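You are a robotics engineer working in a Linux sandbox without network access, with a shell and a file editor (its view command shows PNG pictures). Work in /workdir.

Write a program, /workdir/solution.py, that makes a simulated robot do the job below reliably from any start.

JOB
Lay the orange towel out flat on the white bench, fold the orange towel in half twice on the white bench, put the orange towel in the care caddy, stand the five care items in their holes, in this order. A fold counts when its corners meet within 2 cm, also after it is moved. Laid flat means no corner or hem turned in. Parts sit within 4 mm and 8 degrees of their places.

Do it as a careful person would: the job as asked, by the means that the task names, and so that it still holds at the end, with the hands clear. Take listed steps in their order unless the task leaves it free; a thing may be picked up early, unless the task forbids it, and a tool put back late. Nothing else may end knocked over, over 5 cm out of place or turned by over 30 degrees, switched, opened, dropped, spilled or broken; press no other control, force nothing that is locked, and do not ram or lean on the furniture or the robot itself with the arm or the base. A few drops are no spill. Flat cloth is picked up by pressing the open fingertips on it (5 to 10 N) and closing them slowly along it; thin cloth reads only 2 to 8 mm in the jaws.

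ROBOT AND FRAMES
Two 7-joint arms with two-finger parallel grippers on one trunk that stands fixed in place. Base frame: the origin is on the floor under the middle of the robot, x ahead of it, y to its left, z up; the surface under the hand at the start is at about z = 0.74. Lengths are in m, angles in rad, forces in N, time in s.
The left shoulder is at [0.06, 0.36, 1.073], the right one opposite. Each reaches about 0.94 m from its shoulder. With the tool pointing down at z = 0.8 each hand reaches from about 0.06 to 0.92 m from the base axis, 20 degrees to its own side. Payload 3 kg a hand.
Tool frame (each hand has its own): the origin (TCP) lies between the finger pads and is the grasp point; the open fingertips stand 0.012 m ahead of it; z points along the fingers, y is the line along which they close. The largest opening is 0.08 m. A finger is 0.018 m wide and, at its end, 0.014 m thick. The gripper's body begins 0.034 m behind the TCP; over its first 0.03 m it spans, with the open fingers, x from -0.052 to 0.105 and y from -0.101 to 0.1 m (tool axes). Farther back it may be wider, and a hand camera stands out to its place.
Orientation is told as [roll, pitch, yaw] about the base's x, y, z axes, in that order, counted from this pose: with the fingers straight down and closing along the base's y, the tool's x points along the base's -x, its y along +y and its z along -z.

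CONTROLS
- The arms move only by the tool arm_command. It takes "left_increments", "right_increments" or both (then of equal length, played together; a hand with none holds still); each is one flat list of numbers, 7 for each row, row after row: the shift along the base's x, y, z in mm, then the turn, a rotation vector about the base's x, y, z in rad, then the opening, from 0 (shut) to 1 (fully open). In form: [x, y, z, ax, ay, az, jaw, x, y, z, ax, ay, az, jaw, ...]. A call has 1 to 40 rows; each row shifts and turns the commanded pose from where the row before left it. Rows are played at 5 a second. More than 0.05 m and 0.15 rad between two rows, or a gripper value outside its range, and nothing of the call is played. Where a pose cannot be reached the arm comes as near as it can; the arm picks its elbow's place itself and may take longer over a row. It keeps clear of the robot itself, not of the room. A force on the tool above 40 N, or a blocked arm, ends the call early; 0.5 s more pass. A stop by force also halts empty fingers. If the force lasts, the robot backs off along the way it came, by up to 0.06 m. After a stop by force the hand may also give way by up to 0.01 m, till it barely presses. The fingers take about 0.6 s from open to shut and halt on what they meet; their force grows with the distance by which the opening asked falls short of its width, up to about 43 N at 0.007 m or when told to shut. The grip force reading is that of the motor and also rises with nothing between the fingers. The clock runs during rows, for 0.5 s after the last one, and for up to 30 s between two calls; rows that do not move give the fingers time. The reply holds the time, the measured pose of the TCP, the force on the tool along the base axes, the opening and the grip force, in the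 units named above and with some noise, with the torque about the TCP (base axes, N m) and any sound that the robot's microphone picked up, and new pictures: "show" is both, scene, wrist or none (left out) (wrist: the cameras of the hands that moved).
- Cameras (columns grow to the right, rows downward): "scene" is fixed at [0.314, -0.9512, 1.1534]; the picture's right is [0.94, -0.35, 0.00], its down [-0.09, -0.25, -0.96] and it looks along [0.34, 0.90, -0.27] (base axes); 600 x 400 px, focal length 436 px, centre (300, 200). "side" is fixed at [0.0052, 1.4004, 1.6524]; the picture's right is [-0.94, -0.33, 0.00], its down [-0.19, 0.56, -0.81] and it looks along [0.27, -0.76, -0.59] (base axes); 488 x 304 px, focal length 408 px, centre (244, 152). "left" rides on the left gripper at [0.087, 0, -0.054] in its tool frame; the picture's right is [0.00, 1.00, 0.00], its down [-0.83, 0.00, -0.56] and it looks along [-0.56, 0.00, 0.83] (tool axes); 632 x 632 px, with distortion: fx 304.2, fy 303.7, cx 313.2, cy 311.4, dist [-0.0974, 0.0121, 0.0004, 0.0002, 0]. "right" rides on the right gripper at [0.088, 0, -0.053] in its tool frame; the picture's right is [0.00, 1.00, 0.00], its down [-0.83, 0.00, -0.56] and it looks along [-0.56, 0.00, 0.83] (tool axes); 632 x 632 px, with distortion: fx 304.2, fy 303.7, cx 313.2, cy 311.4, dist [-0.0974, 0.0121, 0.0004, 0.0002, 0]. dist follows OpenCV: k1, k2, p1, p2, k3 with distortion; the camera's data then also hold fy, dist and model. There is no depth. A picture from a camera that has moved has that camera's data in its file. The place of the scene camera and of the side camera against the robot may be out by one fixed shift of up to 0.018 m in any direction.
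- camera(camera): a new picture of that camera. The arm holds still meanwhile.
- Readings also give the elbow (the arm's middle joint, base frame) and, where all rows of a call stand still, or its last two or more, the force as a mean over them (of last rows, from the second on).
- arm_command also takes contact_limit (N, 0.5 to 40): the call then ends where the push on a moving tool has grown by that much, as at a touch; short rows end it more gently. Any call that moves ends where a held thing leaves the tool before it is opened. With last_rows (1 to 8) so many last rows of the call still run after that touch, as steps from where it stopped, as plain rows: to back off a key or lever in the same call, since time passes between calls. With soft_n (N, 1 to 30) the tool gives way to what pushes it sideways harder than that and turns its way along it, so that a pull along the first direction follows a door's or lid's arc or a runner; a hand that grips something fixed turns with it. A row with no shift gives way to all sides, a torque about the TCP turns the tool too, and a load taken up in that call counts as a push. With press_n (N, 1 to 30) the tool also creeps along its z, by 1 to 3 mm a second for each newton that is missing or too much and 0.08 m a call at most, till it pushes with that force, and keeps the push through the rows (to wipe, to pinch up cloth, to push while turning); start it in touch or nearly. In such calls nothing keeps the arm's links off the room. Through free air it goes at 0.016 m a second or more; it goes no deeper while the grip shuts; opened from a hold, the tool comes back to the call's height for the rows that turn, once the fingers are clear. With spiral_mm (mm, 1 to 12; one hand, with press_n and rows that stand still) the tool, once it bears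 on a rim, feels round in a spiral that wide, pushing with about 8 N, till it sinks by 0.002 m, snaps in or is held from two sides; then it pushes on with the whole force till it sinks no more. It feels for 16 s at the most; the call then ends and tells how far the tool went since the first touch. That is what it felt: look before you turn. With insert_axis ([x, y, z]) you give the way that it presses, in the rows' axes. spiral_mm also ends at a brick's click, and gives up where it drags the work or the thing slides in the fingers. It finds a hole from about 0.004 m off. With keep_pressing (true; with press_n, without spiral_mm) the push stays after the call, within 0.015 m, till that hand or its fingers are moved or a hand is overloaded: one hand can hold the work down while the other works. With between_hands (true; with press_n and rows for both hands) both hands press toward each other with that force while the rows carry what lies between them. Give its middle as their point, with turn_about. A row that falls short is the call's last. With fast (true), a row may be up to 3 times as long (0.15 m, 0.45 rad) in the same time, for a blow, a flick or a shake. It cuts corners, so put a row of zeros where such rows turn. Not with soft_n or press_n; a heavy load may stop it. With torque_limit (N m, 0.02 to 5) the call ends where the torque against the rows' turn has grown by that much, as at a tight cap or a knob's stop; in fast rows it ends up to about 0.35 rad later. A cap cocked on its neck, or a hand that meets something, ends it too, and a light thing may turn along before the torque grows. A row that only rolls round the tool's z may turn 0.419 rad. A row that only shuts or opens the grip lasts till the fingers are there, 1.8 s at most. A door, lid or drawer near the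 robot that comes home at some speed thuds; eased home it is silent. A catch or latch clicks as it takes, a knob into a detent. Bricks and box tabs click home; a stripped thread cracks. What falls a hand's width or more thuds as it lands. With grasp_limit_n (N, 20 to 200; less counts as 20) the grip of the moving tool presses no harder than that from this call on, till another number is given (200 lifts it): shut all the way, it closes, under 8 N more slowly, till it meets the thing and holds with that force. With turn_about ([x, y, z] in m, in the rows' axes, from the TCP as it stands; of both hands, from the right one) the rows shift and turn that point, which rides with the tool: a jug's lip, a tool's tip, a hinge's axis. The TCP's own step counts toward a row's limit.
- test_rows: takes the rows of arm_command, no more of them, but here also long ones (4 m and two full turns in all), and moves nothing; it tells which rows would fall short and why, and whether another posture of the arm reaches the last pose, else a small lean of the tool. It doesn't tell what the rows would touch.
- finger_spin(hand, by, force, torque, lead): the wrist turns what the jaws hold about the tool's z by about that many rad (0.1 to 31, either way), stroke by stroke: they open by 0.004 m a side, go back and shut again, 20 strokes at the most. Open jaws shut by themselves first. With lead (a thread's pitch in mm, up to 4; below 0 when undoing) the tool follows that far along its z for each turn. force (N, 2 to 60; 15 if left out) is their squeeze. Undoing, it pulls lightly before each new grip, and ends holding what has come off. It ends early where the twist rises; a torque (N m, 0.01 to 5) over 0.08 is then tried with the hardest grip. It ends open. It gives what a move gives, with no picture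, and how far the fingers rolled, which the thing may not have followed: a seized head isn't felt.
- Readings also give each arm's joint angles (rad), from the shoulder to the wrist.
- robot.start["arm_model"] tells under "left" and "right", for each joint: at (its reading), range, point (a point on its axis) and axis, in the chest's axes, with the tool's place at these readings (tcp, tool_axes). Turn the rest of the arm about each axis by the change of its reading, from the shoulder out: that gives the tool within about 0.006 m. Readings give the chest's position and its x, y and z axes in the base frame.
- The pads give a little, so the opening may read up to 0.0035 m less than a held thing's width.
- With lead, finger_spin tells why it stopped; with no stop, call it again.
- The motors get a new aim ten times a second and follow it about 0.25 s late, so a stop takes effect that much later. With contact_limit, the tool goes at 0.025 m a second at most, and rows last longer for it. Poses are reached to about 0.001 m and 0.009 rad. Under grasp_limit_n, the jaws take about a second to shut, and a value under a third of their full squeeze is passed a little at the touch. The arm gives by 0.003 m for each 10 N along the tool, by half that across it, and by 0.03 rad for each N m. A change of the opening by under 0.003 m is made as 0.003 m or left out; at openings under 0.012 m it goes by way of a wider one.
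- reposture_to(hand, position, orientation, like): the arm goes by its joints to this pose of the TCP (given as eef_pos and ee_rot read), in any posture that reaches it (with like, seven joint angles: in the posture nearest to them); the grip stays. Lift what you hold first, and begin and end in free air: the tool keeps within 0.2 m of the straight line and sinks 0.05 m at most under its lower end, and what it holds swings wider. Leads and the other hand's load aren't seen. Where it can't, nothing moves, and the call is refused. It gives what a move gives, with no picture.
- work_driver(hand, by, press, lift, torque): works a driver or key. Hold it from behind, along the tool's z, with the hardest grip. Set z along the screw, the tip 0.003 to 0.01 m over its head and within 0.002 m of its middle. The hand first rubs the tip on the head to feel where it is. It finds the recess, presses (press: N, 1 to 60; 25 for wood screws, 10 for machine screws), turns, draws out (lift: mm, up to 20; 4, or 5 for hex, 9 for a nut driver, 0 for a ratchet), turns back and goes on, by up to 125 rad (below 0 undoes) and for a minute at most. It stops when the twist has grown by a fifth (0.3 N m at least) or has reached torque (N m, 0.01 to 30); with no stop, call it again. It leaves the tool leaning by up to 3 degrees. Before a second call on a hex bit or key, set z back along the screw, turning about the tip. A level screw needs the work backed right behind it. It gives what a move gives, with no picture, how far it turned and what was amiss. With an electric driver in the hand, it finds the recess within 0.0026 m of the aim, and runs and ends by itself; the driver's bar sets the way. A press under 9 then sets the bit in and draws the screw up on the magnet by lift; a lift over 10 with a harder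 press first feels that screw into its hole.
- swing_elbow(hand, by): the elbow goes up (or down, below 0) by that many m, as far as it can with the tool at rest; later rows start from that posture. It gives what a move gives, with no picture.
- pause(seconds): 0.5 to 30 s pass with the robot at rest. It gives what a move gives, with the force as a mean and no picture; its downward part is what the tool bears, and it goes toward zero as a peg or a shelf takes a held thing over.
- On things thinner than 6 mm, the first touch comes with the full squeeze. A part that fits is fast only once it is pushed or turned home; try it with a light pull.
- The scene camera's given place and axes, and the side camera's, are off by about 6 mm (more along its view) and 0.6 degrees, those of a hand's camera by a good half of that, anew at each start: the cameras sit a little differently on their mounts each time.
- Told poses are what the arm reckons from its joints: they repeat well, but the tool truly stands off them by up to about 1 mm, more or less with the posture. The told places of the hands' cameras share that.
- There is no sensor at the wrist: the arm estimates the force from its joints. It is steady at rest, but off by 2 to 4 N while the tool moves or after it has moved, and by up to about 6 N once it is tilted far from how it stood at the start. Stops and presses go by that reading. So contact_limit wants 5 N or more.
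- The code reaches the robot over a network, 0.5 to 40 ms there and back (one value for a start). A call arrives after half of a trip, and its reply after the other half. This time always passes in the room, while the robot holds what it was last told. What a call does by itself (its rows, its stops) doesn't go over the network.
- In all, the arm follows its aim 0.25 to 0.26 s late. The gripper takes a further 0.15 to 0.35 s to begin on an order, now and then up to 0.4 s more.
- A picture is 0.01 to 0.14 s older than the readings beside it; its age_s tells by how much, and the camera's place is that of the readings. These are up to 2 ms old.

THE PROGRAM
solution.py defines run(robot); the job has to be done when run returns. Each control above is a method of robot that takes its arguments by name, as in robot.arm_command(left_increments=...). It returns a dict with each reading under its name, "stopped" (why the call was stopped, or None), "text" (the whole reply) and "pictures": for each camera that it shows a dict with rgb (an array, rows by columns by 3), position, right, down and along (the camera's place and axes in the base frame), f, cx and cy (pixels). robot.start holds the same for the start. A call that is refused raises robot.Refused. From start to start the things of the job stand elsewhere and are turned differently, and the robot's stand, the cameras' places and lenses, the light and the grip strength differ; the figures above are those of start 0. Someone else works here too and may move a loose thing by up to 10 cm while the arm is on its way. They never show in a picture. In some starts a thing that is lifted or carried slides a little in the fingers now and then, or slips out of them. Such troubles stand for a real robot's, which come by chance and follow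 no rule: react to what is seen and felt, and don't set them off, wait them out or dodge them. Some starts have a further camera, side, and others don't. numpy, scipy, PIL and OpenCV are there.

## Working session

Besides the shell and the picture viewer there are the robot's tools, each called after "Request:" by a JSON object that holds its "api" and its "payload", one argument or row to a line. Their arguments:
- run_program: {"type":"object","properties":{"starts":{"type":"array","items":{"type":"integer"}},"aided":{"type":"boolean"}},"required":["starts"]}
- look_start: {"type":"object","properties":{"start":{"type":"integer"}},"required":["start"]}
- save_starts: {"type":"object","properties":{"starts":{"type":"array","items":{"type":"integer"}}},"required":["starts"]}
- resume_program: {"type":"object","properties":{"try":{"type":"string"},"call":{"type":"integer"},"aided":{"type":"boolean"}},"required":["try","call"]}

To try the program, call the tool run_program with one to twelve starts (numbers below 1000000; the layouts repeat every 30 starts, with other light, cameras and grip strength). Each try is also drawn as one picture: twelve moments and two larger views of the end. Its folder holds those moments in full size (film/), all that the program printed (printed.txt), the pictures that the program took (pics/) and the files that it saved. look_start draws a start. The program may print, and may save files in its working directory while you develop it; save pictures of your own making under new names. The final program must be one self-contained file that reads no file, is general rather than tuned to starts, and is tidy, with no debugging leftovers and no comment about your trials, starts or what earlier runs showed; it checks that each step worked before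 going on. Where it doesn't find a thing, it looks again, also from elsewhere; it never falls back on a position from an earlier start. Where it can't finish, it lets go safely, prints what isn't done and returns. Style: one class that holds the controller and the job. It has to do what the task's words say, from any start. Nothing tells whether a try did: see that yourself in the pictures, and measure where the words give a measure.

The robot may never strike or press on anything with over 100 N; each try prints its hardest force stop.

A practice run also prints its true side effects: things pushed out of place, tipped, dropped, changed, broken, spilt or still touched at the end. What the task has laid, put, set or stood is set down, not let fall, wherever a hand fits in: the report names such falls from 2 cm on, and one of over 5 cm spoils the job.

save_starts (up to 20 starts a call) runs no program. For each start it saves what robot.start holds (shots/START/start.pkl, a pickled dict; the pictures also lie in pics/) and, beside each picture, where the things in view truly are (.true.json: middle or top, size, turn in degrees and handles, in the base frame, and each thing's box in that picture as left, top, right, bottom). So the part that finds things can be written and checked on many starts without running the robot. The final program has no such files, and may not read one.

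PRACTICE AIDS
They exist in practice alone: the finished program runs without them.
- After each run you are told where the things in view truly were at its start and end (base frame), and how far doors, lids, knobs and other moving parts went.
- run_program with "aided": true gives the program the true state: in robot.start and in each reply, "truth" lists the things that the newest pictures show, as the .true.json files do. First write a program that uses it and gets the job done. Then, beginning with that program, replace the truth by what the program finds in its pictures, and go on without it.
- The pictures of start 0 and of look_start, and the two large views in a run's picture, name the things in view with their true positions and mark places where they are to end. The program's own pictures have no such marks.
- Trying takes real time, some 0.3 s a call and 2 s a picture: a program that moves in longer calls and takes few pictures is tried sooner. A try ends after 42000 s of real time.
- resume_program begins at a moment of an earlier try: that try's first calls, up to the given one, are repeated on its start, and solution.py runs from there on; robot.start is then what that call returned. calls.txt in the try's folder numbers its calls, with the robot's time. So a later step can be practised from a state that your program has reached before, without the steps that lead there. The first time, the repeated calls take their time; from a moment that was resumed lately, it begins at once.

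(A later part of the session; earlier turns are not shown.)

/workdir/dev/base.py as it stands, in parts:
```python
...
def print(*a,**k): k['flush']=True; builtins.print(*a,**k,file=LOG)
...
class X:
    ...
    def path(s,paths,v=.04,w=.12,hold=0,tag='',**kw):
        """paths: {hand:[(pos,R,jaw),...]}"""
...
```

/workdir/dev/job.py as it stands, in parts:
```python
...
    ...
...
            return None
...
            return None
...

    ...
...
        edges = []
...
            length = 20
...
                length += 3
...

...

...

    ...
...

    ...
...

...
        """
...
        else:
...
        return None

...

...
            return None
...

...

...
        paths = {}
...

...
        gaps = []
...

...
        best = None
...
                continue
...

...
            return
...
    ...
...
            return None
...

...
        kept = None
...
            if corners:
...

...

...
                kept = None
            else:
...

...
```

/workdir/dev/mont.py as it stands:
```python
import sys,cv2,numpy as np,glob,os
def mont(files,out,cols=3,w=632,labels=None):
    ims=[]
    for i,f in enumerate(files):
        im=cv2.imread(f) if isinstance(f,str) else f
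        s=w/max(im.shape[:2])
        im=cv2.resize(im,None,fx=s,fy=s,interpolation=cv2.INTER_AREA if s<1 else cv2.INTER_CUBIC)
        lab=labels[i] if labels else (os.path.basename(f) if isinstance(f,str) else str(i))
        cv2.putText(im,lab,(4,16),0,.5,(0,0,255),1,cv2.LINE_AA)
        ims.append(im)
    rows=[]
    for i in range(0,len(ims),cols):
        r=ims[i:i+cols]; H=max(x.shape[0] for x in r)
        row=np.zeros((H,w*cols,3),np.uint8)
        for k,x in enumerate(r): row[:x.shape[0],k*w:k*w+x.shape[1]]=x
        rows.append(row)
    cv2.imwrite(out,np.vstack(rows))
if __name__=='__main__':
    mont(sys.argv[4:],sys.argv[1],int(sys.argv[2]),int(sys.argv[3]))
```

```bash
cd /workdir/dev; cat > p0_head.py <<'E'
"""Lay the orange towel flat, fold it twice, put it in the care caddy, and stand the care items in their holes."""
import cv2
import numpy as np
from scipy.ndimage import gaussian_filter1d
from scipy.spatial.transform import Rotation

HANDS = ("left", "right")
SIDE = {"left": 1.0, "right": -1.0}
DOWN = np.diag([-1.0, 1.0, -1.0])       # tool axes with the fingers straight down
OPEN = 0.08                             # widest opening of the jaws
TIP = 0.012                             # fingertips ahead of the TCP
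BENCH_Z = 0.74
PIXEL = 0.001                           # cell of the top-down maps

TOWEL_LONG, TOWEL_SHORT = 0.365, 0.26
INSET = 0.02                            # a hem is pinched this far inside the cloth

CADDY_SIZE = (0.316, 0.236)
CADDY_HEIGHT = 0.036


def unit(v):
    v = np.asarray(v, float)
    return v / max(np.linalg.norm(v), 1e-9)


def dist(a, b):
    return float(np.linalg.norm(np.asarray(a) - np.asarray(b)))


def cross(a, b):
    return a[..., 0] * b[..., 1] - a[..., 1] * b[..., 0]


def perp(v):
    return np.array([-v[1], v[0]])


def heading(v):
    return float(np.arctan2(v[1], v[0]))


def toward(angle):
    return np.array([np.cos(angle), np.sin(angle)])


def wrap(angle, period=2 * np.pi):
    return (angle + period / 2) % period - period / 2


def pose(xy, z, yaw=0.0, lean=(0.0, 0.0)):
    """A tool pose: place, the way the fingers lean (a level vector, its length in rad) and yaw."""
    return np.array([xy[0], xy[1], z, lean[0], lean[1], yaw], float)


def axes_of(p):
    return (Rotation.from_rotvec([p[4], -p[3], 0]) * Rotation.from_rotvec([0, 0, p[5]])).as_matrix() @ DOWN


class CaddyJob:
    def __init__(self, robot):
        self.robot = robot
        self.state = dict(robot.start)
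        self.jaw = {h: min(self.width(h), OPEN) for h in HANDS}
        self.shoulder = {h: np.add(self.state["chest position"], robot.start["arm_model"][h]["point"][1])
                         for h in HANDS}
        self.mount = {h: np.zeros(3) for h in HANDS}    # true less told place of a hand camera, in its own axes
        self.near_x = self.right_y = None               # edges of the bench
        self.caddy = None

E
cat > p1_motion.py <<'E'
    # ------------------------------------------------------------------ moving

    def call(self, control, **arguments):
        reply = getattr(self.robot, control)(**arguments)
        self.state.update(reply)
        return reply

    def width(self, hand):
        return self.state[hand + "_gripper_width"]

    def azimuth(self, hand, xy):
        return heading(np.asarray(xy[:2]) - self.shoulder[hand][:2])

    def middle_yaw(self, hand, xy):
        """The yaw at which the last joint stands in the middle of its range."""
        return self.azimuth(hand, xy) - SIDE[hand] * np.pi / 4

    def here(self, hand):
        place = np.array(self.state[hand + "_eef_pos"], float)
        axes = Rotation.from_euler("xyz", self.state[hand + "_ee_rot"]).as_matrix() @ DOWN
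        lean = unit(axes[:2, 2]) * np.arccos(np.clip(-axes[2, 2], -1, 1))
        upright = Rotation.from_rotvec([-lean[1], lean[0], 0]).as_matrix() @ axes
        middle = self.middle_yaw(hand, place)
        return pose(place, place[2], middle + wrap(heading(-upright[:2, 0]) - middle), lean)

    def yaw_for(self, hand, xy, closing, like=None):
        """The yaw that closes the jaws along a line: of the two, the one nearer to `like`."""
        like = self.azimuth(hand, xy) if like is None else like
        return like + wrap(heading(closing) - np.pi / 2 - like, np.pi)

    def allowed_yaw(self, hand, xy, yaw):
        middle = self.middle_yaw(hand, xy)
        return float(np.clip(yaw, middle - 2.5, middle + 2.5))

    def stretch(self, hand, xy, z, lean=0.0):
        """Distance from shoulder to wrist with the fingers leaning outward by that angle."""
        out = dist(xy[:2], self.shoulder[hand][:2]) - 0.207 * np.sin(lean) - 0.088 * np.cos(lean)
        up = z - self.shoulder[hand][2] + 0.207 * np.cos(lean) - 0.088 * np.sin(lean)
        return float(np.hypot(out, up))

    def reaches(self, hand, xy):
        """Whether the hand can stand upright on the bench there."""
        return 0.215 < self.stretch(hand, xy, BENCH_Z + TIP) < 0.695

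    def aloft(self, hand, xy, z, yaw, lean=0.0):
        """A pose in the air, leaning outward as far as the reach needs."""
        while lean < 0.7 and self.stretch(hand, xy, z, lean) > 0.675:
            lean += 0.03
        return pose(xy, z, self.allowed_yaw(hand, xy, yaw), lean * toward(self.azimuth(hand, xy)))

    def play(self, rows, **options):
        """Plays rows for one or both hands; False if a call was stopped."""
        for hand in rows:
            rows[hand] = [[*row[:6], min(row[6] / OPEN, 1.0)] for row in rows[hand]]
        for first in range(0, len(next(iter(rows.values()))), 40):
            lists = {h + "_increments": [float(v) for row in rows[h][first:first + 40] for v in row] for h in rows}
            if self.call("arm_command", **lists, **options)["stopped"]:
                return False
        return True

    def move(self, paths, step=0.045, rest=0, **options):
        """Takes hands through equally many poses each, in step; True if they all arrived."""
        rows = {h: [] for h in paths}
        at = {h: self.here(h) for h in paths}
        for goals in zip(*paths.values()):
            legs = {h: goal - at[h] for h, goal in zip(paths, goals)}
            count = max(max(np.linalg.norm(d[:3]) / step, (np.linalg.norm(d[3:5]) + abs(d[5])) / 0.14)
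                        for d in legs.values())
            count = max(int(np.ceil(count)), 1)
            for h, leg in legs.items():
                for _ in range(count):
                    before, at[h] = at[h], at[h] + leg / count
                    turn = Rotation.from_matrix(axes_of(at[h]) @ axes_of(before).T).as_rotvec()
                    rows[h].append([*(1000 * leg[:3] / count), *turn, self.jaw[h]])
        for h in paths:
            rows[h] += [[0] * 6 + [self.jaw[h]]] * rest
        return self.play(rows, **options) and all(
            dist(self.here(h)[:3], at[h][:3]) < 0.01 and dist(self.here(h)[3:], at[h][3:]) < 0.1 for h in paths)

    def go(self, hand, *poses, **options):
        return self.move({hand: poses}, **options)

    def raised(self, hand, by):
        return self.here(hand) + [0, 0, by, 0, 0, 0]

    def travel(self, hand, goal, height=BENCH_Z + 0.18):
        """Up to a safe height, across, and down to the goal."""
        start = self.here(hand)
        over = max(height, min(start[2], goal[2]))
        poses = [goal]
        if dist(start[:2], goal[:2]) > 0.03:
            poses = [np.r_[p[:2], over, p[3:]] for p in (start, goal) if p[2] < over - 0.005] + poses
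        return self.go(hand, *poses)

    def set_jaws(self, hands, opening, rest=1):
        for hand in hands:
            self.jaw[hand] = opening
        self.play({hand: [[0] * 6 + [opening]] * (1 + rest) for hand in hands})

    def park(self, hand):
        """Takes a hand up and to its own side, out of the other's way."""
        self.travel(hand, pose((0.42, 0.30 if hand == "left" else -0.52), 1.1))

    # ------------------------------------------------------------------ seeing

    def snap(self, hand):
        picture = dict(self.call("camera", camera=hand)["pictures"][hand])
        picture["axes"] = np.array([picture["right"], picture["down"], picture["along"]], float)
        picture["position"] = picture["position"] + self.mount[hand] @ picture["axes"]
        picture["lens"] = np.array([[picture["f"], 0, picture["cx"] - 0.5],
                                    [0, picture.get("fy", picture["f"]), picture["cy"] - 0.5], [0, 0, 1]])
        picture["dist"] = np.array(picture.get("dist", np.zeros(5)), float)
        return picture

    def look_down(self, hand, xy, height):
        """A picture from above, with the point in the middle of the part that the fingers leave free."""
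        self.jaw[hand] = OPEN
        self.travel(hand, pose((xy[0] + 0.06, xy[1]), BENCH_Z + height - 0.03, 0.0, (-0.3, 0.0)))
        return self.snap(hand)

    @staticmethod
    def project(picture, points):
        """Pixels of points in the base frame; far outside the picture for those that it cannot show."""
        local = (np.asarray(points, float) - picture["position"]) @ picture["axes"].T
        depth = np.maximum(local[..., 2], 1e-3)
        x, y = local[..., 0] / depth, local[..., 1] / depth
        k1, k2, p1, p2, k3 = picture["dist"]
        r2 = np.minimum(x * x + y * y, 3.5)
        gain = 1 + r2 * (k1 + r2 * (k2 + r2 * k3))
        u = x * gain + 2 * p1 * x * y + p2 * (r2 + 2 * x * x)
        v = y * gain + 2 * p2 * x * y + p1 * (r2 + 2 * y * y)
        lens = picture["lens"]
        return np.stack([lens[0, 0] * u + lens[0, 2], lens[1, 1] * v + lens[1, 2]], -1)

    @staticmethod
    def sight_lines(picture, pixels):
        """Directions of pixels in the camera's axes, at unit depth."""
        flat = cv2.undistortPointsIter(np.array(pixels, float).reshape(-1, 1, 2), picture["lens"], picture["dist"],
                                       None, None, (cv2.TERM_CRITERIA_COUNT, 30, 0))[:, 0]
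        return np.c_[flat, np.ones(len(flat))]

    def top_down(self, picture, low, high, z, image=None):
        """The picture laid on a level plane between two corners: rows run along x, columns along y."""
        x, y = np.meshgrid(np.arange(low[0], high[0], PIXEL), np.arange(low[1], high[1], PIXEL), indexing="ij")
        pixels = self.project(picture, np.stack([x, y, np.full_like(x, z)], -1)).astype(np.float32)
        return cv2.remap(picture["rgb"] if image is None else image, pixels[..., 0], pixels[..., 1], cv2.INTER_LINEAR)

    @staticmethod
    def largest(mask):
        count, labels, stats, _ = cv2.connectedComponentsWithStats(mask.astype(np.uint8))
        return labels == 1 + np.argmax(stats[1:, 4]) if count > 1 else np.zeros(mask.shape, bool)

    @staticmethod
    def opened(mask, size):
        disc = cv2.getStructuringElement(cv2.MORPH_ELLIPSE, (size, size))
        return cv2.morphologyEx(mask.astype(np.uint8), cv2.MORPH_OPEN, disc) > 0

    @staticmethod
    def closed(mask, size):
        disc = cv2.getStructuringElement(cv2.MORPH_ELLIPSE, (size, size))
        return cv2.morphologyEx(mask.astype(np.uint8), cv2.MORPH_CLOSE, disc) > 0

    def calibrate(self, hand, picture):
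        """Finds how the camera sits on its mount from where it shows the black pads of the open fingers."""
        value = cv2.GaussianBlur(picture["rgb"], (0, 0), 1).max(2).astype(float)
        pads = []
        for left in (110, 370):
            window = value[350:510, left:left + 160]
            dark, light = np.percentile(window, [5, 50])
            rows, columns = np.nonzero(self.largest(self.opened(window < 0.6 * dark + 0.4 * light, 5)))
            pads.append((left + columns.mean(), 350 + rows.mean(), len(rows)))
        pads = np.array(pads)
        lines = self.sight_lines(picture, pads[:, :2])
        spacing = lines[1, 0] - lines[0, 0]
        fill = pads[:, 2] / spacing ** 2 / (picture["f"] / 304.2) ** 2
        if np.abs(fill / 3400 - 1).max() > 0.1 or abs(lines[1, 1] - lines[0, 1]) > 0.02:
            return False
        self.mount[hand] = 0.094 * np.array([0.0, 0.417, 1.0]) - 0.094 * 0.945 / spacing * lines.mean(0)
        return True

    def find_bench(self, picture):
        """The near and the right edge of the bench top."""
        low = np.array([0.1, -0.85])
        view = cv2.GaussianBlur(self.top_down(picture, low, (0.8, 0.0), BENCH_Z), (0, 0), 1.5).astype(float) + 1
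        value = view.mean(2)
        tint = view / value[..., None]
        pale = (value > 0.8 * np.percentile(value, 85)) & (np.ptp(tint, axis=2) < 0.35)
        white, level = np.median(tint[pale], axis=0), np.median(value[pale])
        top = self.largest(self.opened((np.abs(tint - white).max(2) < 0.09) & (value > 0.62 * level), 15))
        across, along = top.sum(1) > 100, top.sum(0) > 100
        if not (across.any() and along.any()):
            return False
        self.near_x = low[0] + PIXEL * np.percentile(top[:, along].argmax(0), 30)
        self.right_y = low[1] + PIXEL * np.percentile(top[across].argmax(1), 30)
        return True

    def find_caddy(self, picture):
        """Middle and direction of the caddy, from the teal that the picture shows both at its foot and at its rim."""
        low, high = np.array([self.near_x, self.right_y]), (self.near_x + 0.7, self.right_y + 1.0)
        rgb = cv2.GaussianBlur(picture["rgb"], (0, 0), 0.8).astype(float) + 3
        rgb *= 150 / np.median(rgb[:380][rgb[:380].mean(2) > np.percentile(rgb[:380].mean(2), 60)], axis=0)
        teal = (rgb[..., 1] > 1.17 * rgb[..., 0]) & (rgb[..., 1] > 0.85 * rgb[..., 2]) & (rgb[..., 0] < 100)
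        tray = self.closed(self.largest(self.opened(teal, 3)), 5) | self.opened(rgb.max(2) < 75, 3)
        tray[380:] = False
        tray = (255 * tray).astype(np.uint8)
        both = [self.top_down(picture, low, high, BENCH_Z + z, tray) > 127 for z in (0.0, CADDY_HEIGHT)]
        cells = np.argwhere(self.largest(self.opened(self.closed(both[0] & both[1], 9), 15)))
        if len(cells) < 100:
            return False
        middle, sides, angle = cv2.minAreaRect(cells.astype(np.float32))
        if np.abs(PIXEL * np.sort(sides)[::-1] - CADDY_SIZE).max() > 0.015:
            return False
        angle = wrap(np.radians(angle) + (0 if sides[0] > sides[1] else np.pi / 2), np.pi)
        self.caddy = {"middle": low + PIXEL * np.array(middle), "along": toward(angle)}
        return True

    def caddy_point(self, along, across):
        return self.caddy["middle"] + along * self.caddy["along"] + across * perp(self.caddy["along"])

    def wall_y(self):
        """How far the caddy stands out to the right."""
        return min(self.caddy_point(s * CADDY_SIZE[0] / 2, -CADDY_SIZE[1] / 2)[1] for s in (-1, 1))

    def survey(self):
        """Calibrates both hand cameras and finds the bench and the caddy."""
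        self.park("left")
        for xy in ((0.5, -0.27), (0.45, -0.35), (0.55, -0.15)):
            picture = self.look_down("right", xy, 0.5)
            if self.calibrate("right", picture) and self.find_bench(self.snap("right")):
                break
        else:
            raise RuntimeError("the bench was not found")
        self.park("right")
        for dx, dy in ((0.2, 0.55), (0.25, 0.45), (0.15, 0.65), (0.3, 0.35)):
            picture = self.look_down("left", (self.near_x + dx, self.right_y + dy), 0.45)
            if self.calibrate("left", picture) and self.find_caddy(self.snap("left")):
                break
        else:
            raise RuntimeError("the caddy was not found")
        self.park("left")

E
cat > p2_towel.py <<'E'
    # ------------------------------------------------------------------ the towel in pictures

    def outline(self, picture, around=None, radius=1.0):
        """The towel's outline on the bench as points a millimetre apart, or None."""
        low = np.array([self.near_x + 0.003, self.right_y + 0.003])
        high = np.array([self.near_x + 0.77, self.caddy["middle"][1] + 0.1])
        if around is not None:
            low, high = np.maximum(low, around - radius), np.minimum(high, around + radius)
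        if (high - low).min() < 0.01:
            return None
        view = self.top_down(picture, low, high, BENCH_Z + 0.002).astype(np.float32) + 4
        red, green, blue = cv2.GaussianBlur(view, (0, 0), 0.7).transpose(2, 0, 1)
        cloth = self.largest(self.opened((red > 1.25 * green) & (red > 1.55 * blue) & (green > 0.9 * blue), 3))
        if cloth.sum() < 400:
            return None
        contours = cv2.findContours(cloth.astype(np.uint8), cv2.RETR_EXTERNAL, cv2.CHAIN_APPROX_NONE)[0]
        points = gaussian_filter1d(low + PIXEL * max(contours, key=len)[:, 0, ::-1], 1.5, axis=0, mode="wrap")
        points = np.vstack([points, points[:1]])
        run = np.r_[0, np.cumsum(np.linalg.norm(np.diff(points, axis=0), axis=1))]
        marks = np.arange(0, run[-1], 0.001)
        points = np.c_[np.interp(marks, run, points[:, 0]), np.interp(marks, run, points[:, 1])]
        return points if cross(points, np.roll(points, -1, 0)).sum() > 0 else points[::-1]

    @staticmethod
    def tip_at(outline, index):
        """Describes the outline at a vertex: the two edges that meet there, and how much like a bare corner it is."""
        edges = []
        for way in (1, -1):
            points = outline[(index + way * np.arange(400)) % len(outline)]
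            middle = points[6:38].mean(0)
            direction = np.linalg.svd(points[6:38] - middle, full_matrices=False)[2][0]
            direction *= np.sign(direction @ (middle - points[0]))
            length = 20
            while length < 390 and np.abs(cross(points[5:length + 5] - points[5], unit(
                    points[length + 4] - points[5]))).max() < 0.0018 + 2e-5 * length:
                length += 3
            edges.append((middle, direction, length / 1000))
        (m1, d1, l1), (m2, d2, l2) = edges
        angle = np.degrees(np.arccos(np.clip(d1 @ d2, -1, 1)))
        point = m1 + d1 * cross(m2 - m1, d2) / cross(d1, d2) if 40 < angle < 140 else outline[index]
        blunt = np.linalg.norm(outline - point, axis=1).min()
        fault = abs(angle - 90) / 8 + max(blunt - 0.003, 0) / 0.002 + max(0.06 - min(l1, l2), 0) / 0.02
        if blunt > 0.005:
            point = outline[index]
        return {"point": point, "edges": (d1, d2), "lengths": (l1, l2), "inward": unit(d1 + d2), "angle": angle,
                "fault": fault, "clean": fault < 1.6}

    def tips(self, outline):
        """All places where the outline turns sharply outward."""
        ahead, behind = np.roll(outline, -16, 0) - outline, outline - np.roll(outline, 16, 0)
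        turn = np.arctan2(cross(behind, ahead), (behind * ahead).sum(1))
        peak = np.max([np.roll(turn, k) for k in range(-18, 19)], axis=0)
        return [self.tip_at(outline, i) for i in np.flatnonzero((turn >= peak) & (turn > 0.6))]

    def look_at_towel(self):
        """The whole outline from above, looking from other places if it isn't seen."""
        middle = np.array([self.near_x + 0.26, (self.right_y + self.wall_y()) / 2])
        middle[0] = max(middle[0], 0.53)
        for shift in ((0.0, 0.0), (0.15, 0.0), (0.05, 0.12)):
            outline = self.outline(self.look_down("right", middle + shift + (0, -0.04), 0.5))
            if outline is not None:
                return outline
        raise RuntimeError("the towel was not found")

    # ------------------------------------------------------------------ handling cloth

    def holds_cloth(self, hand):
        return self.jaw[hand] == 0 and self.width(hand) > 0.0012

    def pinch(self, hand, spot, yaw, opening=0.04):
        """Presses the open fingertips on the cloth, closes them slowly along it and lifts it a little."""
        self.jaw[hand] = opening
        if not self.travel(hand, pose(spot, BENCH_Z + 0.09, yaw), BENCH_Z + 0.14):
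            return False
        self.go(hand, pose(spot, BENCH_Z + TIP + 0.011, yaw), step=0.025)
        steps = [opening] * 4 + list(np.linspace(opening, 0.008, 4)[1:])
        self.play({hand: [[0] * 6 + [gap] for gap in steps]}, press_n=8)
        self.set_jaws([hand], 0.0)
        self.go(hand, self.raised(hand, 0.03), step=0.01, rest=1)
        if not self.holds_cloth(hand):
            self.let_go([hand])
        return self.holds_cloth(hand)

    def let_go(self, hands):
        self.set_jaws(hands, 0.045)
        self.move({h: [self.raised(h, 0.1)] for h in hands}, step=0.03)

    def take_tip(self, hand, tip, facing, hem=None):
        """Pinches the cloth at a tip of its outline.

        Returns the yaw at which the cloth spreads from the hand toward `facing`, or None if it wasn't caught.
        """
        if 70 < tip["angle"] < 110:
            k = int(np.argmax(tip["lengths"] if hem is None else [edge @ hem for edge in tip["edges"]]))
            along = tip["edges"][k]
            closing = perp(along) * np.sign(perp(along) @ tip["inward"])
            spot = tip["point"] + INSET * (along + closing)
        else:
            closing = perp(tip["inward"])
            spot = tip["point"] + 0.028 * tip["inward"]
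        turn = wrap(heading(facing) - heading(tip["inward"]))
        for deeper in (0.0, 0.008):
            at = spot + deeper * tip["inward"]
            yaw = self.yaw_for(hand, at, closing, self.middle_yaw(hand, at) + SIDE[hand] * 0.6 - turn / 2)
            if self.pinch(hand, at, self.allowed_yaw(hand, at, yaw), 0.04 + deeper):
                return yaw + turn
        return None

    def place_for_towel(self):
        """Where the near hem and the left edge of the flat towel go: on the bench, and in reach of both hands."""
        left = self.wall_y() - min(0.04, (self.wall_y() - self.right_y - TOWEL_LONG) / 2)
        near = self.near_x + 0.025
        while self.stretch("right", (near + INSET, left - TOWEL_LONG + INSET), BENCH_Z + TIP) < 0.26:
            near += 0.005
        return near, left

    def carry_over(self, tip):
        """The right hand lets the towel hang from a tip and draws it out, ending where the left hand reaches."""
        near, left = self.place_for_towel()
        end = np.array([near + 0.04, left - 0.06])
        way = unit((1.0, -0.3))
        yaw = self.take_tip("right", tip, way)
        if yaw is None:
            return None
        start = end + 0.4 * way
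        if self.go("right", self.aloft("right", self.here("right"), BENCH_Z + 0.46, self.here("right")[5]),
                   self.aloft("right", start, BENCH_Z + 0.46, yaw), rest=2):
            self.go("right", self.aloft("right", start, BENCH_Z + 0.43, yaw),
                    self.aloft("right", end, BENCH_Z + 0.035, yaw), step=0.03)
        kept = self.holds_cloth("right")
        self.put_down(["right"])
        return end if kept else None

    def put_down(self, hands):
        """Lowers whatever cloth the hands still hold on the free part of the bench, and lets go."""
        for hand in hands:
            at = self.here(hand)
            if self.holds_cloth(hand) and at[2] > BENCH_Z + 0.07:
                near, left = self.place_for_towel()
                spot = (near + 0.05, left - 0.08) if hand == "left" else (near + 0.1, left - 0.28)
                self.go(hand, self.aloft(hand, spot, BENCH_Z + 0.05, at[5]), step=0.03)
        self.let_go(hands)

    def spread(self, yaws, span, drop, way=-1, height=0.05):
        """Both hands lift the towel, hold it `span` apart so that it hangs by `drop`, and lay it along x."""
        near, left = self.place_for_towel()
        y = {"left": max(left - INSET, self.right_y + 0.04 + span)}
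        y["right"] = y["left"] - span
        run = min(drop + 0.05, 0.31)
        end = near + (INSET if way < 0 else TOWEL_SHORT - INSET)
        start = max(end - way * run, near - 0.02)
        top = BENCH_Z + TIP + drop + 0.03
        paths = {}
        for h in HANDS:
            at = self.here(h)
            paths[h] = [self.aloft(h, at, top, at[5]), self.aloft(h, (start, y[h]), top, yaws[h])]
        if not (self.move(paths, rest=3) and all(self.holds_cloth(h) for h in HANDS)):
            return False
        for h in HANDS:
            paths[h] = [self.aloft(h, (start + share * (end - start), y[h]), z, yaws[h]) for share, z in (
                (0.0, top - 0.02), (0.5, (top + BENCH_Z + height) / 2 - 0.01), (1.0, BENCH_Z + height))]
        return self.move(paths, step=0.025) and all(self.holds_cloth(h) for h in HANDS)

    def crowding(self, left_xy, right_xy):
        """By how much the two arms would stand too close with their hands at these places."""
        gaps = []
        for hand, own, other in (("left", left_xy, right_xy), ("right", right_xy, left_xy)):
            arm = np.asarray(own[:2]) - self.shoulder[hand][:2]
            offset = np.asarray(other[:2]) - self.shoulder[hand][:2]
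            gaps.append(np.linalg.norm(offset - arm * np.clip(offset @ arm / (arm @ arm), 0, 1)))
        return 0.21 - min(gaps)

    def second_hold(self, outline):
        """Where the right hand should take the towel that the left holds by a corner, and which hem lies between."""
        anchor = self.here("left")
        best = None
        for tip in self.tips(outline):
            offset = anchor[:2] - tip["point"]
            reach = np.hypot(np.linalg.norm(offset), 1.25 * (anchor[2] - BENCH_Z - TIP)) + INSET
            if np.linalg.norm(offset) < 0.13 or not self.reaches("right", tip["point"]):
                continue
            score, hem = reach - 0.01 * min(tip["fault"], 5), None
            if tip["clean"] and max(edge @ unit(offset) for edge in tip["edges"]) > np.cos(0.3):
                if abs(reach - TOWEL_LONG) < 0.03:
                    score, hem = score + 2, TOWEL_LONG
                elif abs(reach - TOWEL_SHORT) < 0.03:
                    score, hem = score + 1, TOWEL_SHORT
            if best is None or score > best[0]:
                best = (score, tip, hem)
        return (None, None) if best is None else best[1:]

    def open_out(self, anchor):
        """The left hand keeps one corner while the right works its way to the other end of the long hem."""
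        near, left = self.place_for_towel()
        self.park("right")
        yaws = {"left": self.take_tip("left", anchor, (1, -1))}
        if yaws["left"] is None:
            return
        station = np.array([near + INSET, left - INSET])
        if dist(self.here("left")[:2], station) > 0.12:
            start = station + 0.3 * unit((1, -0.35))
            self.go("left", self.aloft("left", self.here("left"), BENCH_Z + 0.46, self.here("left")[5]),
                    self.aloft("left", start, BENCH_Z + 0.46, yaws["left"]), rest=2)
            self.go("left", self.aloft("left", start, BENCH_Z + 0.42, yaws["left"]),
                    self.aloft("left", station, BENCH_Z + 0.06, yaws["left"]), step=0.03)
        for turn in range(3):
            if not self.holds_cloth("left"):
                break
            tip, hem = self.second_hold(self.look_at_towel())
            if tip is None or (turn > 0 and hem is None):
                break
            if self.crowding(self.here("left"), tip["point"]) > 0:
                aside = self.here("left")[:2] + (0.0, 0.5 * self.crowding(self.here("left"), tip["point"]))
                self.go("left", self.aloft("left", aside, BENCH_Z + 0.12, yaws["left"], 0.55), step=0.02)
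                tips = self.tips(self.look_at_towel())
                tip = min(tips, key=lambda other: dist(other["point"], tip["point"]) + 0.005 * other["fault"])
            held = self.here("left")
            yaws["right"] = self.take_tip("right", tip, (1, 1), unit(held[:2] - tip["point"]))
            if yaws["right"] is None:
                break
            span = dist(held[:3], [*self.here("right")[:2], BENCH_Z + TIP]) - (0.0 if hem else 0.015)
            drop = {TOWEL_LONG: TOWEL_SHORT - INSET, TOWEL_SHORT: TOWEL_LONG - INSET, None: 0.29}[hem]
            if not self.spread(yaws, span, drop, height=0.02 if hem == TOWEL_LONG else 0.05) or hem == TOWEL_LONG:
                break
            self.let_go(["right"])
        self.put_down([h for h in HANDS if self.jaw[h] == 0])

    def flat_corners(self, outline):
        """The four corners if the towel lies flat with nothing turned in, else None."""
        corners = [tip for tip in self.tips(outline) if tip["angle"] < 125]
        area = cross(outline, np.roll(outline, -1, 0)).sum() / 2
        if len(corners) != 4 or area < 0.93 * TOWEL_LONG * TOWEL_SHORT or not all(c["clean"] for c in corners):
            return None
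        return corners

    def lay_flat(self):
        kept = None
        for _ in range(8):
            self.park("left")
            outline = self.look_at_towel()
            corners = self.flat_corners(outline)
            if corners:
                return corners
            middle = outline.mean(0)

            def promise(tip):
                known = kept is not None and dist(tip["point"], kept) < 0.07
                return 2.5 * known - min(tip["fault"], 4) + 10 * dist(tip["point"], middle) + 1.0 * self.reaches(
                    "left", tip["point"] + 0.03 * tip["inward"])

            tip = max(self.tips(outline), key=promise)
            if self.reaches("left", tip["point"] + 0.03 * tip["inward"]) and (tip["clean"] or kept is not None):
                self.open_out(tip)
                kept = None
            else:
                kept = self.carry_over(tip)
        raise RuntimeError("the towel could not be laid flat")

E
cat > p9_tail.py <<'E'
    def run(self):
        self.survey()
        self.lay_flat()


def run(robot):
    CaddyJob(robot).run()
E
cat > hooks.py <<'E'


# ======== development wrapper ========
import pickle, time, sys, traceback
np.set_printoptions(precision=3, suppress=True, linewidth=200)
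LOG = open('log.txt', 'w')
def log(*a): print(*a, file=LOG, flush=True)
def short(v):
    if isinstance(v, dict):
        if 'rgb' in v: return '<pic>'
        if 'fault' in v: return 'tip%s a%.0f f%.1f l%.3f/%.3f' % (v['point'], v['angle'], v['fault'], *v['lengths'])
        return '{' + ', '.join('%s: %s' % (k, short(x)) for k, x in v.items()) + '}'
    if isinstance(v, np.ndarray): return str(v) if v.size < 13 else '<%s>' % (v.shape,)
    if isinstance(v, (list, tuple)): return '(' + ', '.join(short(x) for x in v) + ')'
    if isinstance(v, float): return '%.4f' % v
    return str(v)
class Dev(CaddyJob):
    n = 0; calls = 0; truth = None; t0 = time.time()
    def call(self, control, **a):
        r = CaddyJob.call(self, control, **a); self.calls += 1; s = self.state
        if r.get('truth'): self.truth = r['truth']
        if control != 'camera':
            hs = [h for h in HANDS if h + '_increments' in a or a.get('hand') == h] or HANDS
            opt = {k: v for k, v in a.items() if 'increments' not in k}
            log('      #%d t=%.1f' % (self.calls, s['time_s']), *['%s%s F%s w%.4f g%.0f' % (h[0], self.here(h), s[h + '_force'], self.width(h), s[h + '_gripper_force']) for h in hs], opt or '')
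            ex = [l for l in r['text'].split('\n') if l.strip() and not l.startswith(('time_s', 'left_', 'right_', 'chest ', 'left joints allow', 'right joints allow'))]
            if ex: log('      TEXT', ex)
        return r
    def thing(self, name):
        l = [x for x in (self.truth or []) if x['name'] == name]
        return l[-1] if l else None
    def snap(self, hand):
        p = CaddyJob.snap(self, hand); self.n += 1; f = sys._getframe(1)
        while f.f_code.co_name in ('look_down', 'w', 'look_at_towel', '<listcomp>'): f = f.f_back
        q = dict(p); q['rgb'] = cv2.imencode('.png', p['rgb'])[1]
        pickle.dump(dict(pic=q, truth=self.truth, hand=hand, poses={h: self.here(h) for h in HANDS}, widths={h: self.width(h) for h in HANDS},
                         mem={k: v for k, v in self.__dict__.items() if k not in ('robot', 'state', 'truth')}), open('my_%03d_%s_%s.pkl' % (self.n, hand[0], f.f_code.co_name), 'wb'))
        t = self.thing('orange towel')
        log('   PIC', self.n, '#%d' % self.calls, hand, f.f_code.co_name, t and (t['own_corners'], t['lies_open']))
        return p
def traced(name):
    fn = getattr(CaddyJob, name)
    def w(self, *a, **k):
        quiet = name in QUIET
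        if not quiet: log('>', name, *[short(x) for x in a], short(k) if k else '')
        r = fn(self, *a, **k)
        log('<', name, short(r), *([] if quiet else ['t=%.0f #%d real=%.0f' % (self.state['time_s'], self.calls, time.time() - self.t0)]))
        return r
    setattr(Dev, name, w)
QUIET = 'second_hold flat_corners calibrate find_bench find_caddy'.split()
for _n in QUIET + 'carry_over open_out spread take_tip pinch lay_flat put_down'.split() + globals().get('MORE', []):
    if hasattr(CaddyJob, _n): traced(_n)
def run(robot):
    job = Dev(robot)
    try:
        globals().get('experiment', Dev.run)(job)
    except Exception:
        log(traceback.format_exc()); print(traceback.format_exc()[-400:])
    log('END', short({k: v for k, v in job.__dict__.items() if k in ('mount', 'near_x', 'right_y', 'caddy')}))
E
cat > build.sh <<'E'
#!/bin/bash
# build.sh [experiment.py | final]
cd /workdir/dev
cat p[0-9]_*.py > job.py
if [ "$1" = final ]; then cp job.py ../solution.py; else cat job.py hooks.py $1 > ../solution.py; fi
python3 -m py_compile ../solution.py && echo built; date
E
chmod +x build.sh
cat > util.py <<'E'
import sys,glob,pickle,os,cv2,numpy as np
sys.path.insert(0,'/workdir/dev')
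from mont import mont
from job import *
np.set_printoptions(precision=4,suppress=True,linewidth=200)
def load(f):
    d=pickle.load(open(f,'rb')); d['pic']['rgb']=cv2.imdecode(d['pic']['rgb'],1)
    j=CaddyJob.__new__(CaddyJob); j.__dict__.update(d['mem']); d['job']=j; d['name']=f.split('/')[-2].replace('start','s')+' '+os.path.basename(f)[3:-4]
    d['T']={x['name']:x for x in (d['truth'] or [])}
    return d
def files(*pats):
    return [f for p in pats for f in sorted(glob.glob('/workdir/runs/'+p))]
E
cat > show.py <<'E'
from util import *
# show.py cols w [o] patterns : raw pictures, or top-down with tips when 'o' is given
a=sys.argv[3:]; o=a[0]=='o'; ims=[];lab=[]
for f in files(*a[o:]):
    if f.endswith('.png'): ims.append(cv2.imread(f)); lab.append(f[-30:]); continue
    d=load(f); im=d['pic']['rgb']; j=d['job']
    if o and j.caddy:
        low=np.array([j.near_x-.02,j.right_y-.03]); im=j.top_down(d['pic'],low,low+[.62,.56],.742).copy()
        px=lambda p:tuple(int(v) for v in ((np.array(p[:2])-low)*1000)[::-1])
        ol=j.outline(d['pic'])
        if ol is not None:
            for t in j.tips(ol):
                cv2.circle(im,px(t['point']),7,(0,255,0) if t['clean'] else (0,0,255),1)
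        if 'orange towel' in d['T']:
            for c in d['T']['orange towel']['own_corners']: cv2.circle(im,px(c),2,(0,0,0),-1)
    ims.append(im[:,:,::-1].copy()); lab.append(d['name'])
mont(ims,'/workdir/v/a.png',int(sys.argv[1]),int(sys.argv[2]),lab); print(len(ims))
E
./build.sh
```

```text
built
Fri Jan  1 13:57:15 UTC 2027
```

Request:
{"api": "run_program", "payload": {
  "starts": [0,2,7,20],
  "aided": true
}}

```text
start 0: the program ran to its end; ended at 386 s after 180 calls; force stops 0; side effects: none; picture: runs/008_start0/film.png
truly, at the start (base frame, m): orange towel middle [0.44, -0.198, 0.761], its own corners [[0.451, -0.31, 0.747], [0.416, -0.243, 0.741], [0.533, -0.151, 0.754], [0.415, -0.204, 0.741]], 19% lying open; white bench top [0.64, 0.179, 0.74], turned 90.0 degrees; care caddy top [0.415, 0.154, 0.744], turned 90.0 degrees; green solution bottle middle [0.492, 0.349, 0.794], turned -90.0 degrees; mini whitener bottle middle [0.306, 0.349, 0.788], turned -90.0 degrees; round dauber brush middle [0.552, 0.349, 0.79], turned -90.0 degrees; suede eraser middle [0.428, 0.349, 0.779], turned -90.0 degrees; cedar block middle [0.366, 0.349, 0.775], turned -90.0 degrees; stock board middle [0.43, 0.349, 0.744], turned -90.0 degrees; care caddy middle [0.445, 0.154, 0.758], turned -90.0 degrees; folded grey shorts middle [0.436, 0.579, 0.764], turned -89.0 degrees; folded black shorts middle [0.428, 0.576, 0.748], turned -91.0 degrees
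truly, at the end (base frame, m): orange towel middle [0.598, -0.094, 0.752], its own corners [[0.381, -0.075, 0.741], [0.522, -0.087, 0.746], [0.821, -0.138, 0.742], [0.726, -0.117, 0.741]], 39% lying open; white bench top [0.64, 0.179, 0.74], turned 90.0 degrees; care caddy top [0.415, 0.154, 0.744], turned 90.0 degrees; green solution bottle middle [0.492, 0.349, 0.794], turned -90.0 degrees; mini whitener bottle middle [0.306, 0.349, 0.788], turned -90.0 degrees; round dauber brush middle [0.552, 0.349, 0.79], turned -90.0 degrees; suede eraser middle [0.428, 0.349, 0.779], turned -90.0 degrees; cedar block middle [0.366, 0.349, 0.775], turned -90.0 degrees; care caddy middle [0.445, 0.154, 0.758], turned -90.0 degrees; stock board middle [0.43, 0.349, 0.744], turned -90.0 degrees; folded grey shorts middle [0.436, 0.579, 0.764], turned -89.0 degrees
ine 632, in run
    globals().get('experiment', Dev.run)(job)
    ~~~~~~~~~~~~~~~~~~~~~~~~~~~~~~~~~~~~^^^^^
  File "solution.py", line 572, in run
    self.lay_flat()
    ~~~~~~~~~~~~~^^
  File "solution.py", line 622, in w
    r = fn(self, *a, **k)
  File "solution.py", line 568, in lay_flat
    raise RuntimeError("the towel could not be laid flat")
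RuntimeError: the towel could not be laid flat

start 2: the program ran to its end; ended at 360 s after 166 calls; force stops 0; side effects: none; picture: runs/008_start2/film.png
truly, at the start (base frame, m): orange towel middle [0.547, -0.396, 0.761], its own corners [[0.556, -0.505, 0.747], [0.524, -0.436, 0.741], [0.602, -0.331, 0.771], [0.499, -0.419, 0.741]], 24% lying open; white bench top [0.69, -0.021, 0.74], turned 90.0 degrees; care caddy top [0.465, -0.046, 0.744], turned 90.0 degrees; green solution bottle middle [0.542, 0.149, 0.794], turned -90.0 degrees; mini whitener bottle middle [0.356, 0.149, 0.788], turned -90.0 degrees; round dauber brush middle [0.602, 0.149, 0.79], turned -90.0 degrees; suede eraser middle [0.491, 0.152, 0.779], turned -153.0 degrees; cedar block middle [0.416, 0.149, 0.775], turned -90.0 degrees; stock board middle [0.48, 0.149, 0.744], turned -90.0 degrees; care caddy middle [0.495, -0.046, 0.758], turned -90.0 degrees; folded grey shorts middle [0.486, 0.379, 0.764], turned -89.0 degrees; folded black shorts middle [0.478, 0.376, 0.748], turned -91.0 degrees; blue work shorts middle [0.912, 0.333, 0.768], its own corners (two of the hem, then the upper outer ends) [[0.957, 0.286, 0.741], [0.944, 0.395, 0.741], [0.962, 0.384, 0.764], [1.0, 0.332, 0.743]], the middle of its top edge [0.919, 0.423, 0.776], 24% lying open
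truly, at the end (base frame, m): orange towel middle [0.395, -0.375, 0.748], its own corners [[0.356, -0.569, 0.741], [0.534, -0.515, 0.748], [0.423, -0.208, 0.741], [0.454, -0.237, 0.744]], 52% lying open; white bench top [0.69, -0.021, 0.74], turned 90.0 degrees; care caddy top [0.465, -0.046, 0.744], turned 90.0 degrees; green solution bottle middle [0.542, 0.149, 0.794], turned -90.0 degrees; mini whitener bottle middle [0.356, 0.149, 0.788], turned -90.0 degrees; round dauber brush middle [0.602, 0.149, 0.79], turned -90.0 degrees; suede eraser middle [0.491, 0.152, 0.779], turned -153.0 degrees; cedar block middle [0.416, 0.149, 0.775], turned -90.0 degrees; care caddy middle [0.495, -0.046, 0.758], turned -90.0 degrees; stock board middle [0.48, 0.149, 0.744], turned -90.0 degrees
ine 632, in run
    globals().get('experiment', Dev.run)(job)
    ~~~~~~~~~~~~~~~~~~~~~~~~~~~~~~~~~~~~^^^^^
  File "solution.py", line 572, in run
    self.lay_flat()
    ~~~~~~~~~~~~~^^
  File "solution.py", line 622, in w
    r = fn(self, *a, **k)
  File "solution.py", line 568, in lay_flat
    raise RuntimeError("the towel could not be laid flat")
RuntimeError: the towel could not be laid flat

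start 7: the program ran to its end; ended at 476 s after 217 calls; force stops 1, the hardest at 40 N; side effects: none; picture: runs/008_start7/film.png
truly, at the start (base frame, m): orange towel middle [0.521, -0.251, 0.764], its own corners [[0.569, -0.359, 0.744], [0.511, -0.312, 0.741], [0.572, -0.198, 0.745], [0.501, -0.292, 0.741]], 19% lying open; white bench top [0.64, 0.079, 0.74], turned 90.0 degrees; care caddy top [0.415, 0.054, 0.744], turned 90.0 degrees; green solution bottle middle [0.492, 0.249, 0.794], turned -90.0 degrees; mini whitener bottle middle [0.306, 0.249, 0.788], turned -90.0 degrees; round dauber brush middle [0.552, 0.249, 0.79], turned -90.0 degrees; suede eraser middle [0.416, 0.247, 0.779], turned 123.0 degrees; cedar block middle [0.366, 0.249, 0.775], turned -90.0 degrees; stock board middle [0.43, 0.249, 0.744], turned -90.0 degrees; care caddy middle [0.445, 0.054, 0.758], turned -90.0 degrees; folded grey shorts middle [0.436, 0.479, 0.764], turned -89.0 degrees; folded black shorts middle [0.428, 0.476, 0.748], turned -91.0 degrees
truly, at the end (base frame, m): orange towel middle [0.466, -0.273, 0.748], its own corners [[0.554, -0.225, 0.772], [0.335, -0.112, 0.746], [0.324, -0.432, 0.755], [0.603, -0.454, 0.743]], 68% lying open; white bench top [0.64, 0.079, 0.74], turned 90.0 degrees; care caddy top [0.415, 0.054, 0.744], turned 90.0 degrees; green solution bottle middle [0.492, 0.249, 0.794], turned -90.0 degrees; mini whitener bottle middle [0.306, 0.249, 0.788], turned -90.0 degrees; round dauber brush middle [0.552, 0.249, 0.79], turned -90.0 degrees; suede eraser middle [0.416, 0.247, 0.779], turned 123.0 degrees; cedar block middle [0.366, 0.249, 0.775], turned -90.0 degrees; care caddy middle [0.445, 0.054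, 0.758], turned -90.0 degrees; stock board middle [0.43, 0.249, 0.744], turned -90.0 degrees
ine 632, in run
    globals().get('experiment', Dev.run)(job)
    ~~~~~~~~~~~~~~~~~~~~~~~~~~~~~~~~~~~~^^^^^
  File "solution.py", line 572, in run
    self.lay_flat()
    ~~~~~~~~~~~~~^^
  File "solution.py", line 622, in w
    r = fn(self, *a, **k)
  File "solution.py", line 568, in lay_flat
    raise RuntimeError("the towel could not be laid flat")
RuntimeError: the towel could not be laid flat

start 20: the program ran to its end; ended at 374 s after 176 calls; force stops 2, the hardest at 63 N; side effects: none; picture: runs/008_start20/film.png
truly, at the start (base frame, m): orange towel middle [0.641, -0.362, 0.764], its own corners [[0.681, -0.466, 0.746], [0.619, -0.394, 0.741], [0.705, -0.286, 0.763], [0.61, -0.406, 0.741]], 19% lying open; white bench top [0.74, 0.029, 0.74], turned 90.0 degrees; care caddy top [0.515, 0.004, 0.744], turned 90.0 degrees; green solution bottle middle [0.592, 0.199, 0.794], turned -90.0 degrees; mini whitener bottle middle [0.406, 0.199, 0.788], turned -90.0 degrees; round dauber brush middle [0.652, 0.199, 0.79], turned -90.0 degrees; suede eraser middle [0.528, 0.199, 0.779], turned -90.0 degrees; cedar block middle [0.466, 0.199, 0.775], turned -90.0 degrees; stock board middle [0.53, 0.199, 0.744], turned -90.0 degrees; care caddy middle [0.545, 0.004, 0.758], turned -90.0 degrees; folded grey shorts middle [0.536, 0.429, 0.764], turned -89.0 degrees; folded black shorts middle [0.528, 0.426, 0.748], turned -91.0 degrees
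truly, at the end (base frame, m): orange towel middle [0.586, -0.236, 0.751], its own corners [[0.664, -0.379, 0.755], [0.75, -0.209, 0.741], [0.585, -0.254, 0.741], [0.401, -0.223, 0.746]], 45% lying open; white bench top [0.74, 0.029, 0.74], turned 90.0 degrees; care caddy top [0.518, -0.014, 0.744], turned 91.0 degrees; green solution bottle middle [0.592, 0.199, 0.794], turned -90.0 degrees; mini whitener bottle middle [0.406, 0.199, 0.788], turned -90.0 degrees; round dauber brush middle [0.652, 0.199, 0.79], turned -90.0 degrees; suede eraser middle [0.528, 0.199, 0.779], turned -90.0 degrees; cedar block middle [0.466, 0.199, 0.775], turned -90.0 degrees; care caddy middle [0.548, -0.013, 0.758], turned -89.0 degrees; folded grey shorts middle [0.536, 0.429, 0.764], turned -89.0 degrees; stock board middle [0.53, 0.199, 0.744], turned -90.0 degrees; folded black shorts middle [0.528, 0.426, 0.748], turned -91.0 degrees
ine 632, in run
    globals().get('experiment', Dev.run)(job)
    ~~~~~~~~~~~~~~~~~~~~~~~~~~~~~~~~~~~~^^^^^
  File "solution.py", line 572, in run
    self.lay_flat()
    ~~~~~~~~~~~~~^^
  File "solution.py", line 622, in w
    r = fn(self, *a, **k)
  File "solution.py", line 568, in lay_flat
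    raise RuntimeError("the towel could not be laid flat")
RuntimeError: the towel could not be laid flat
```

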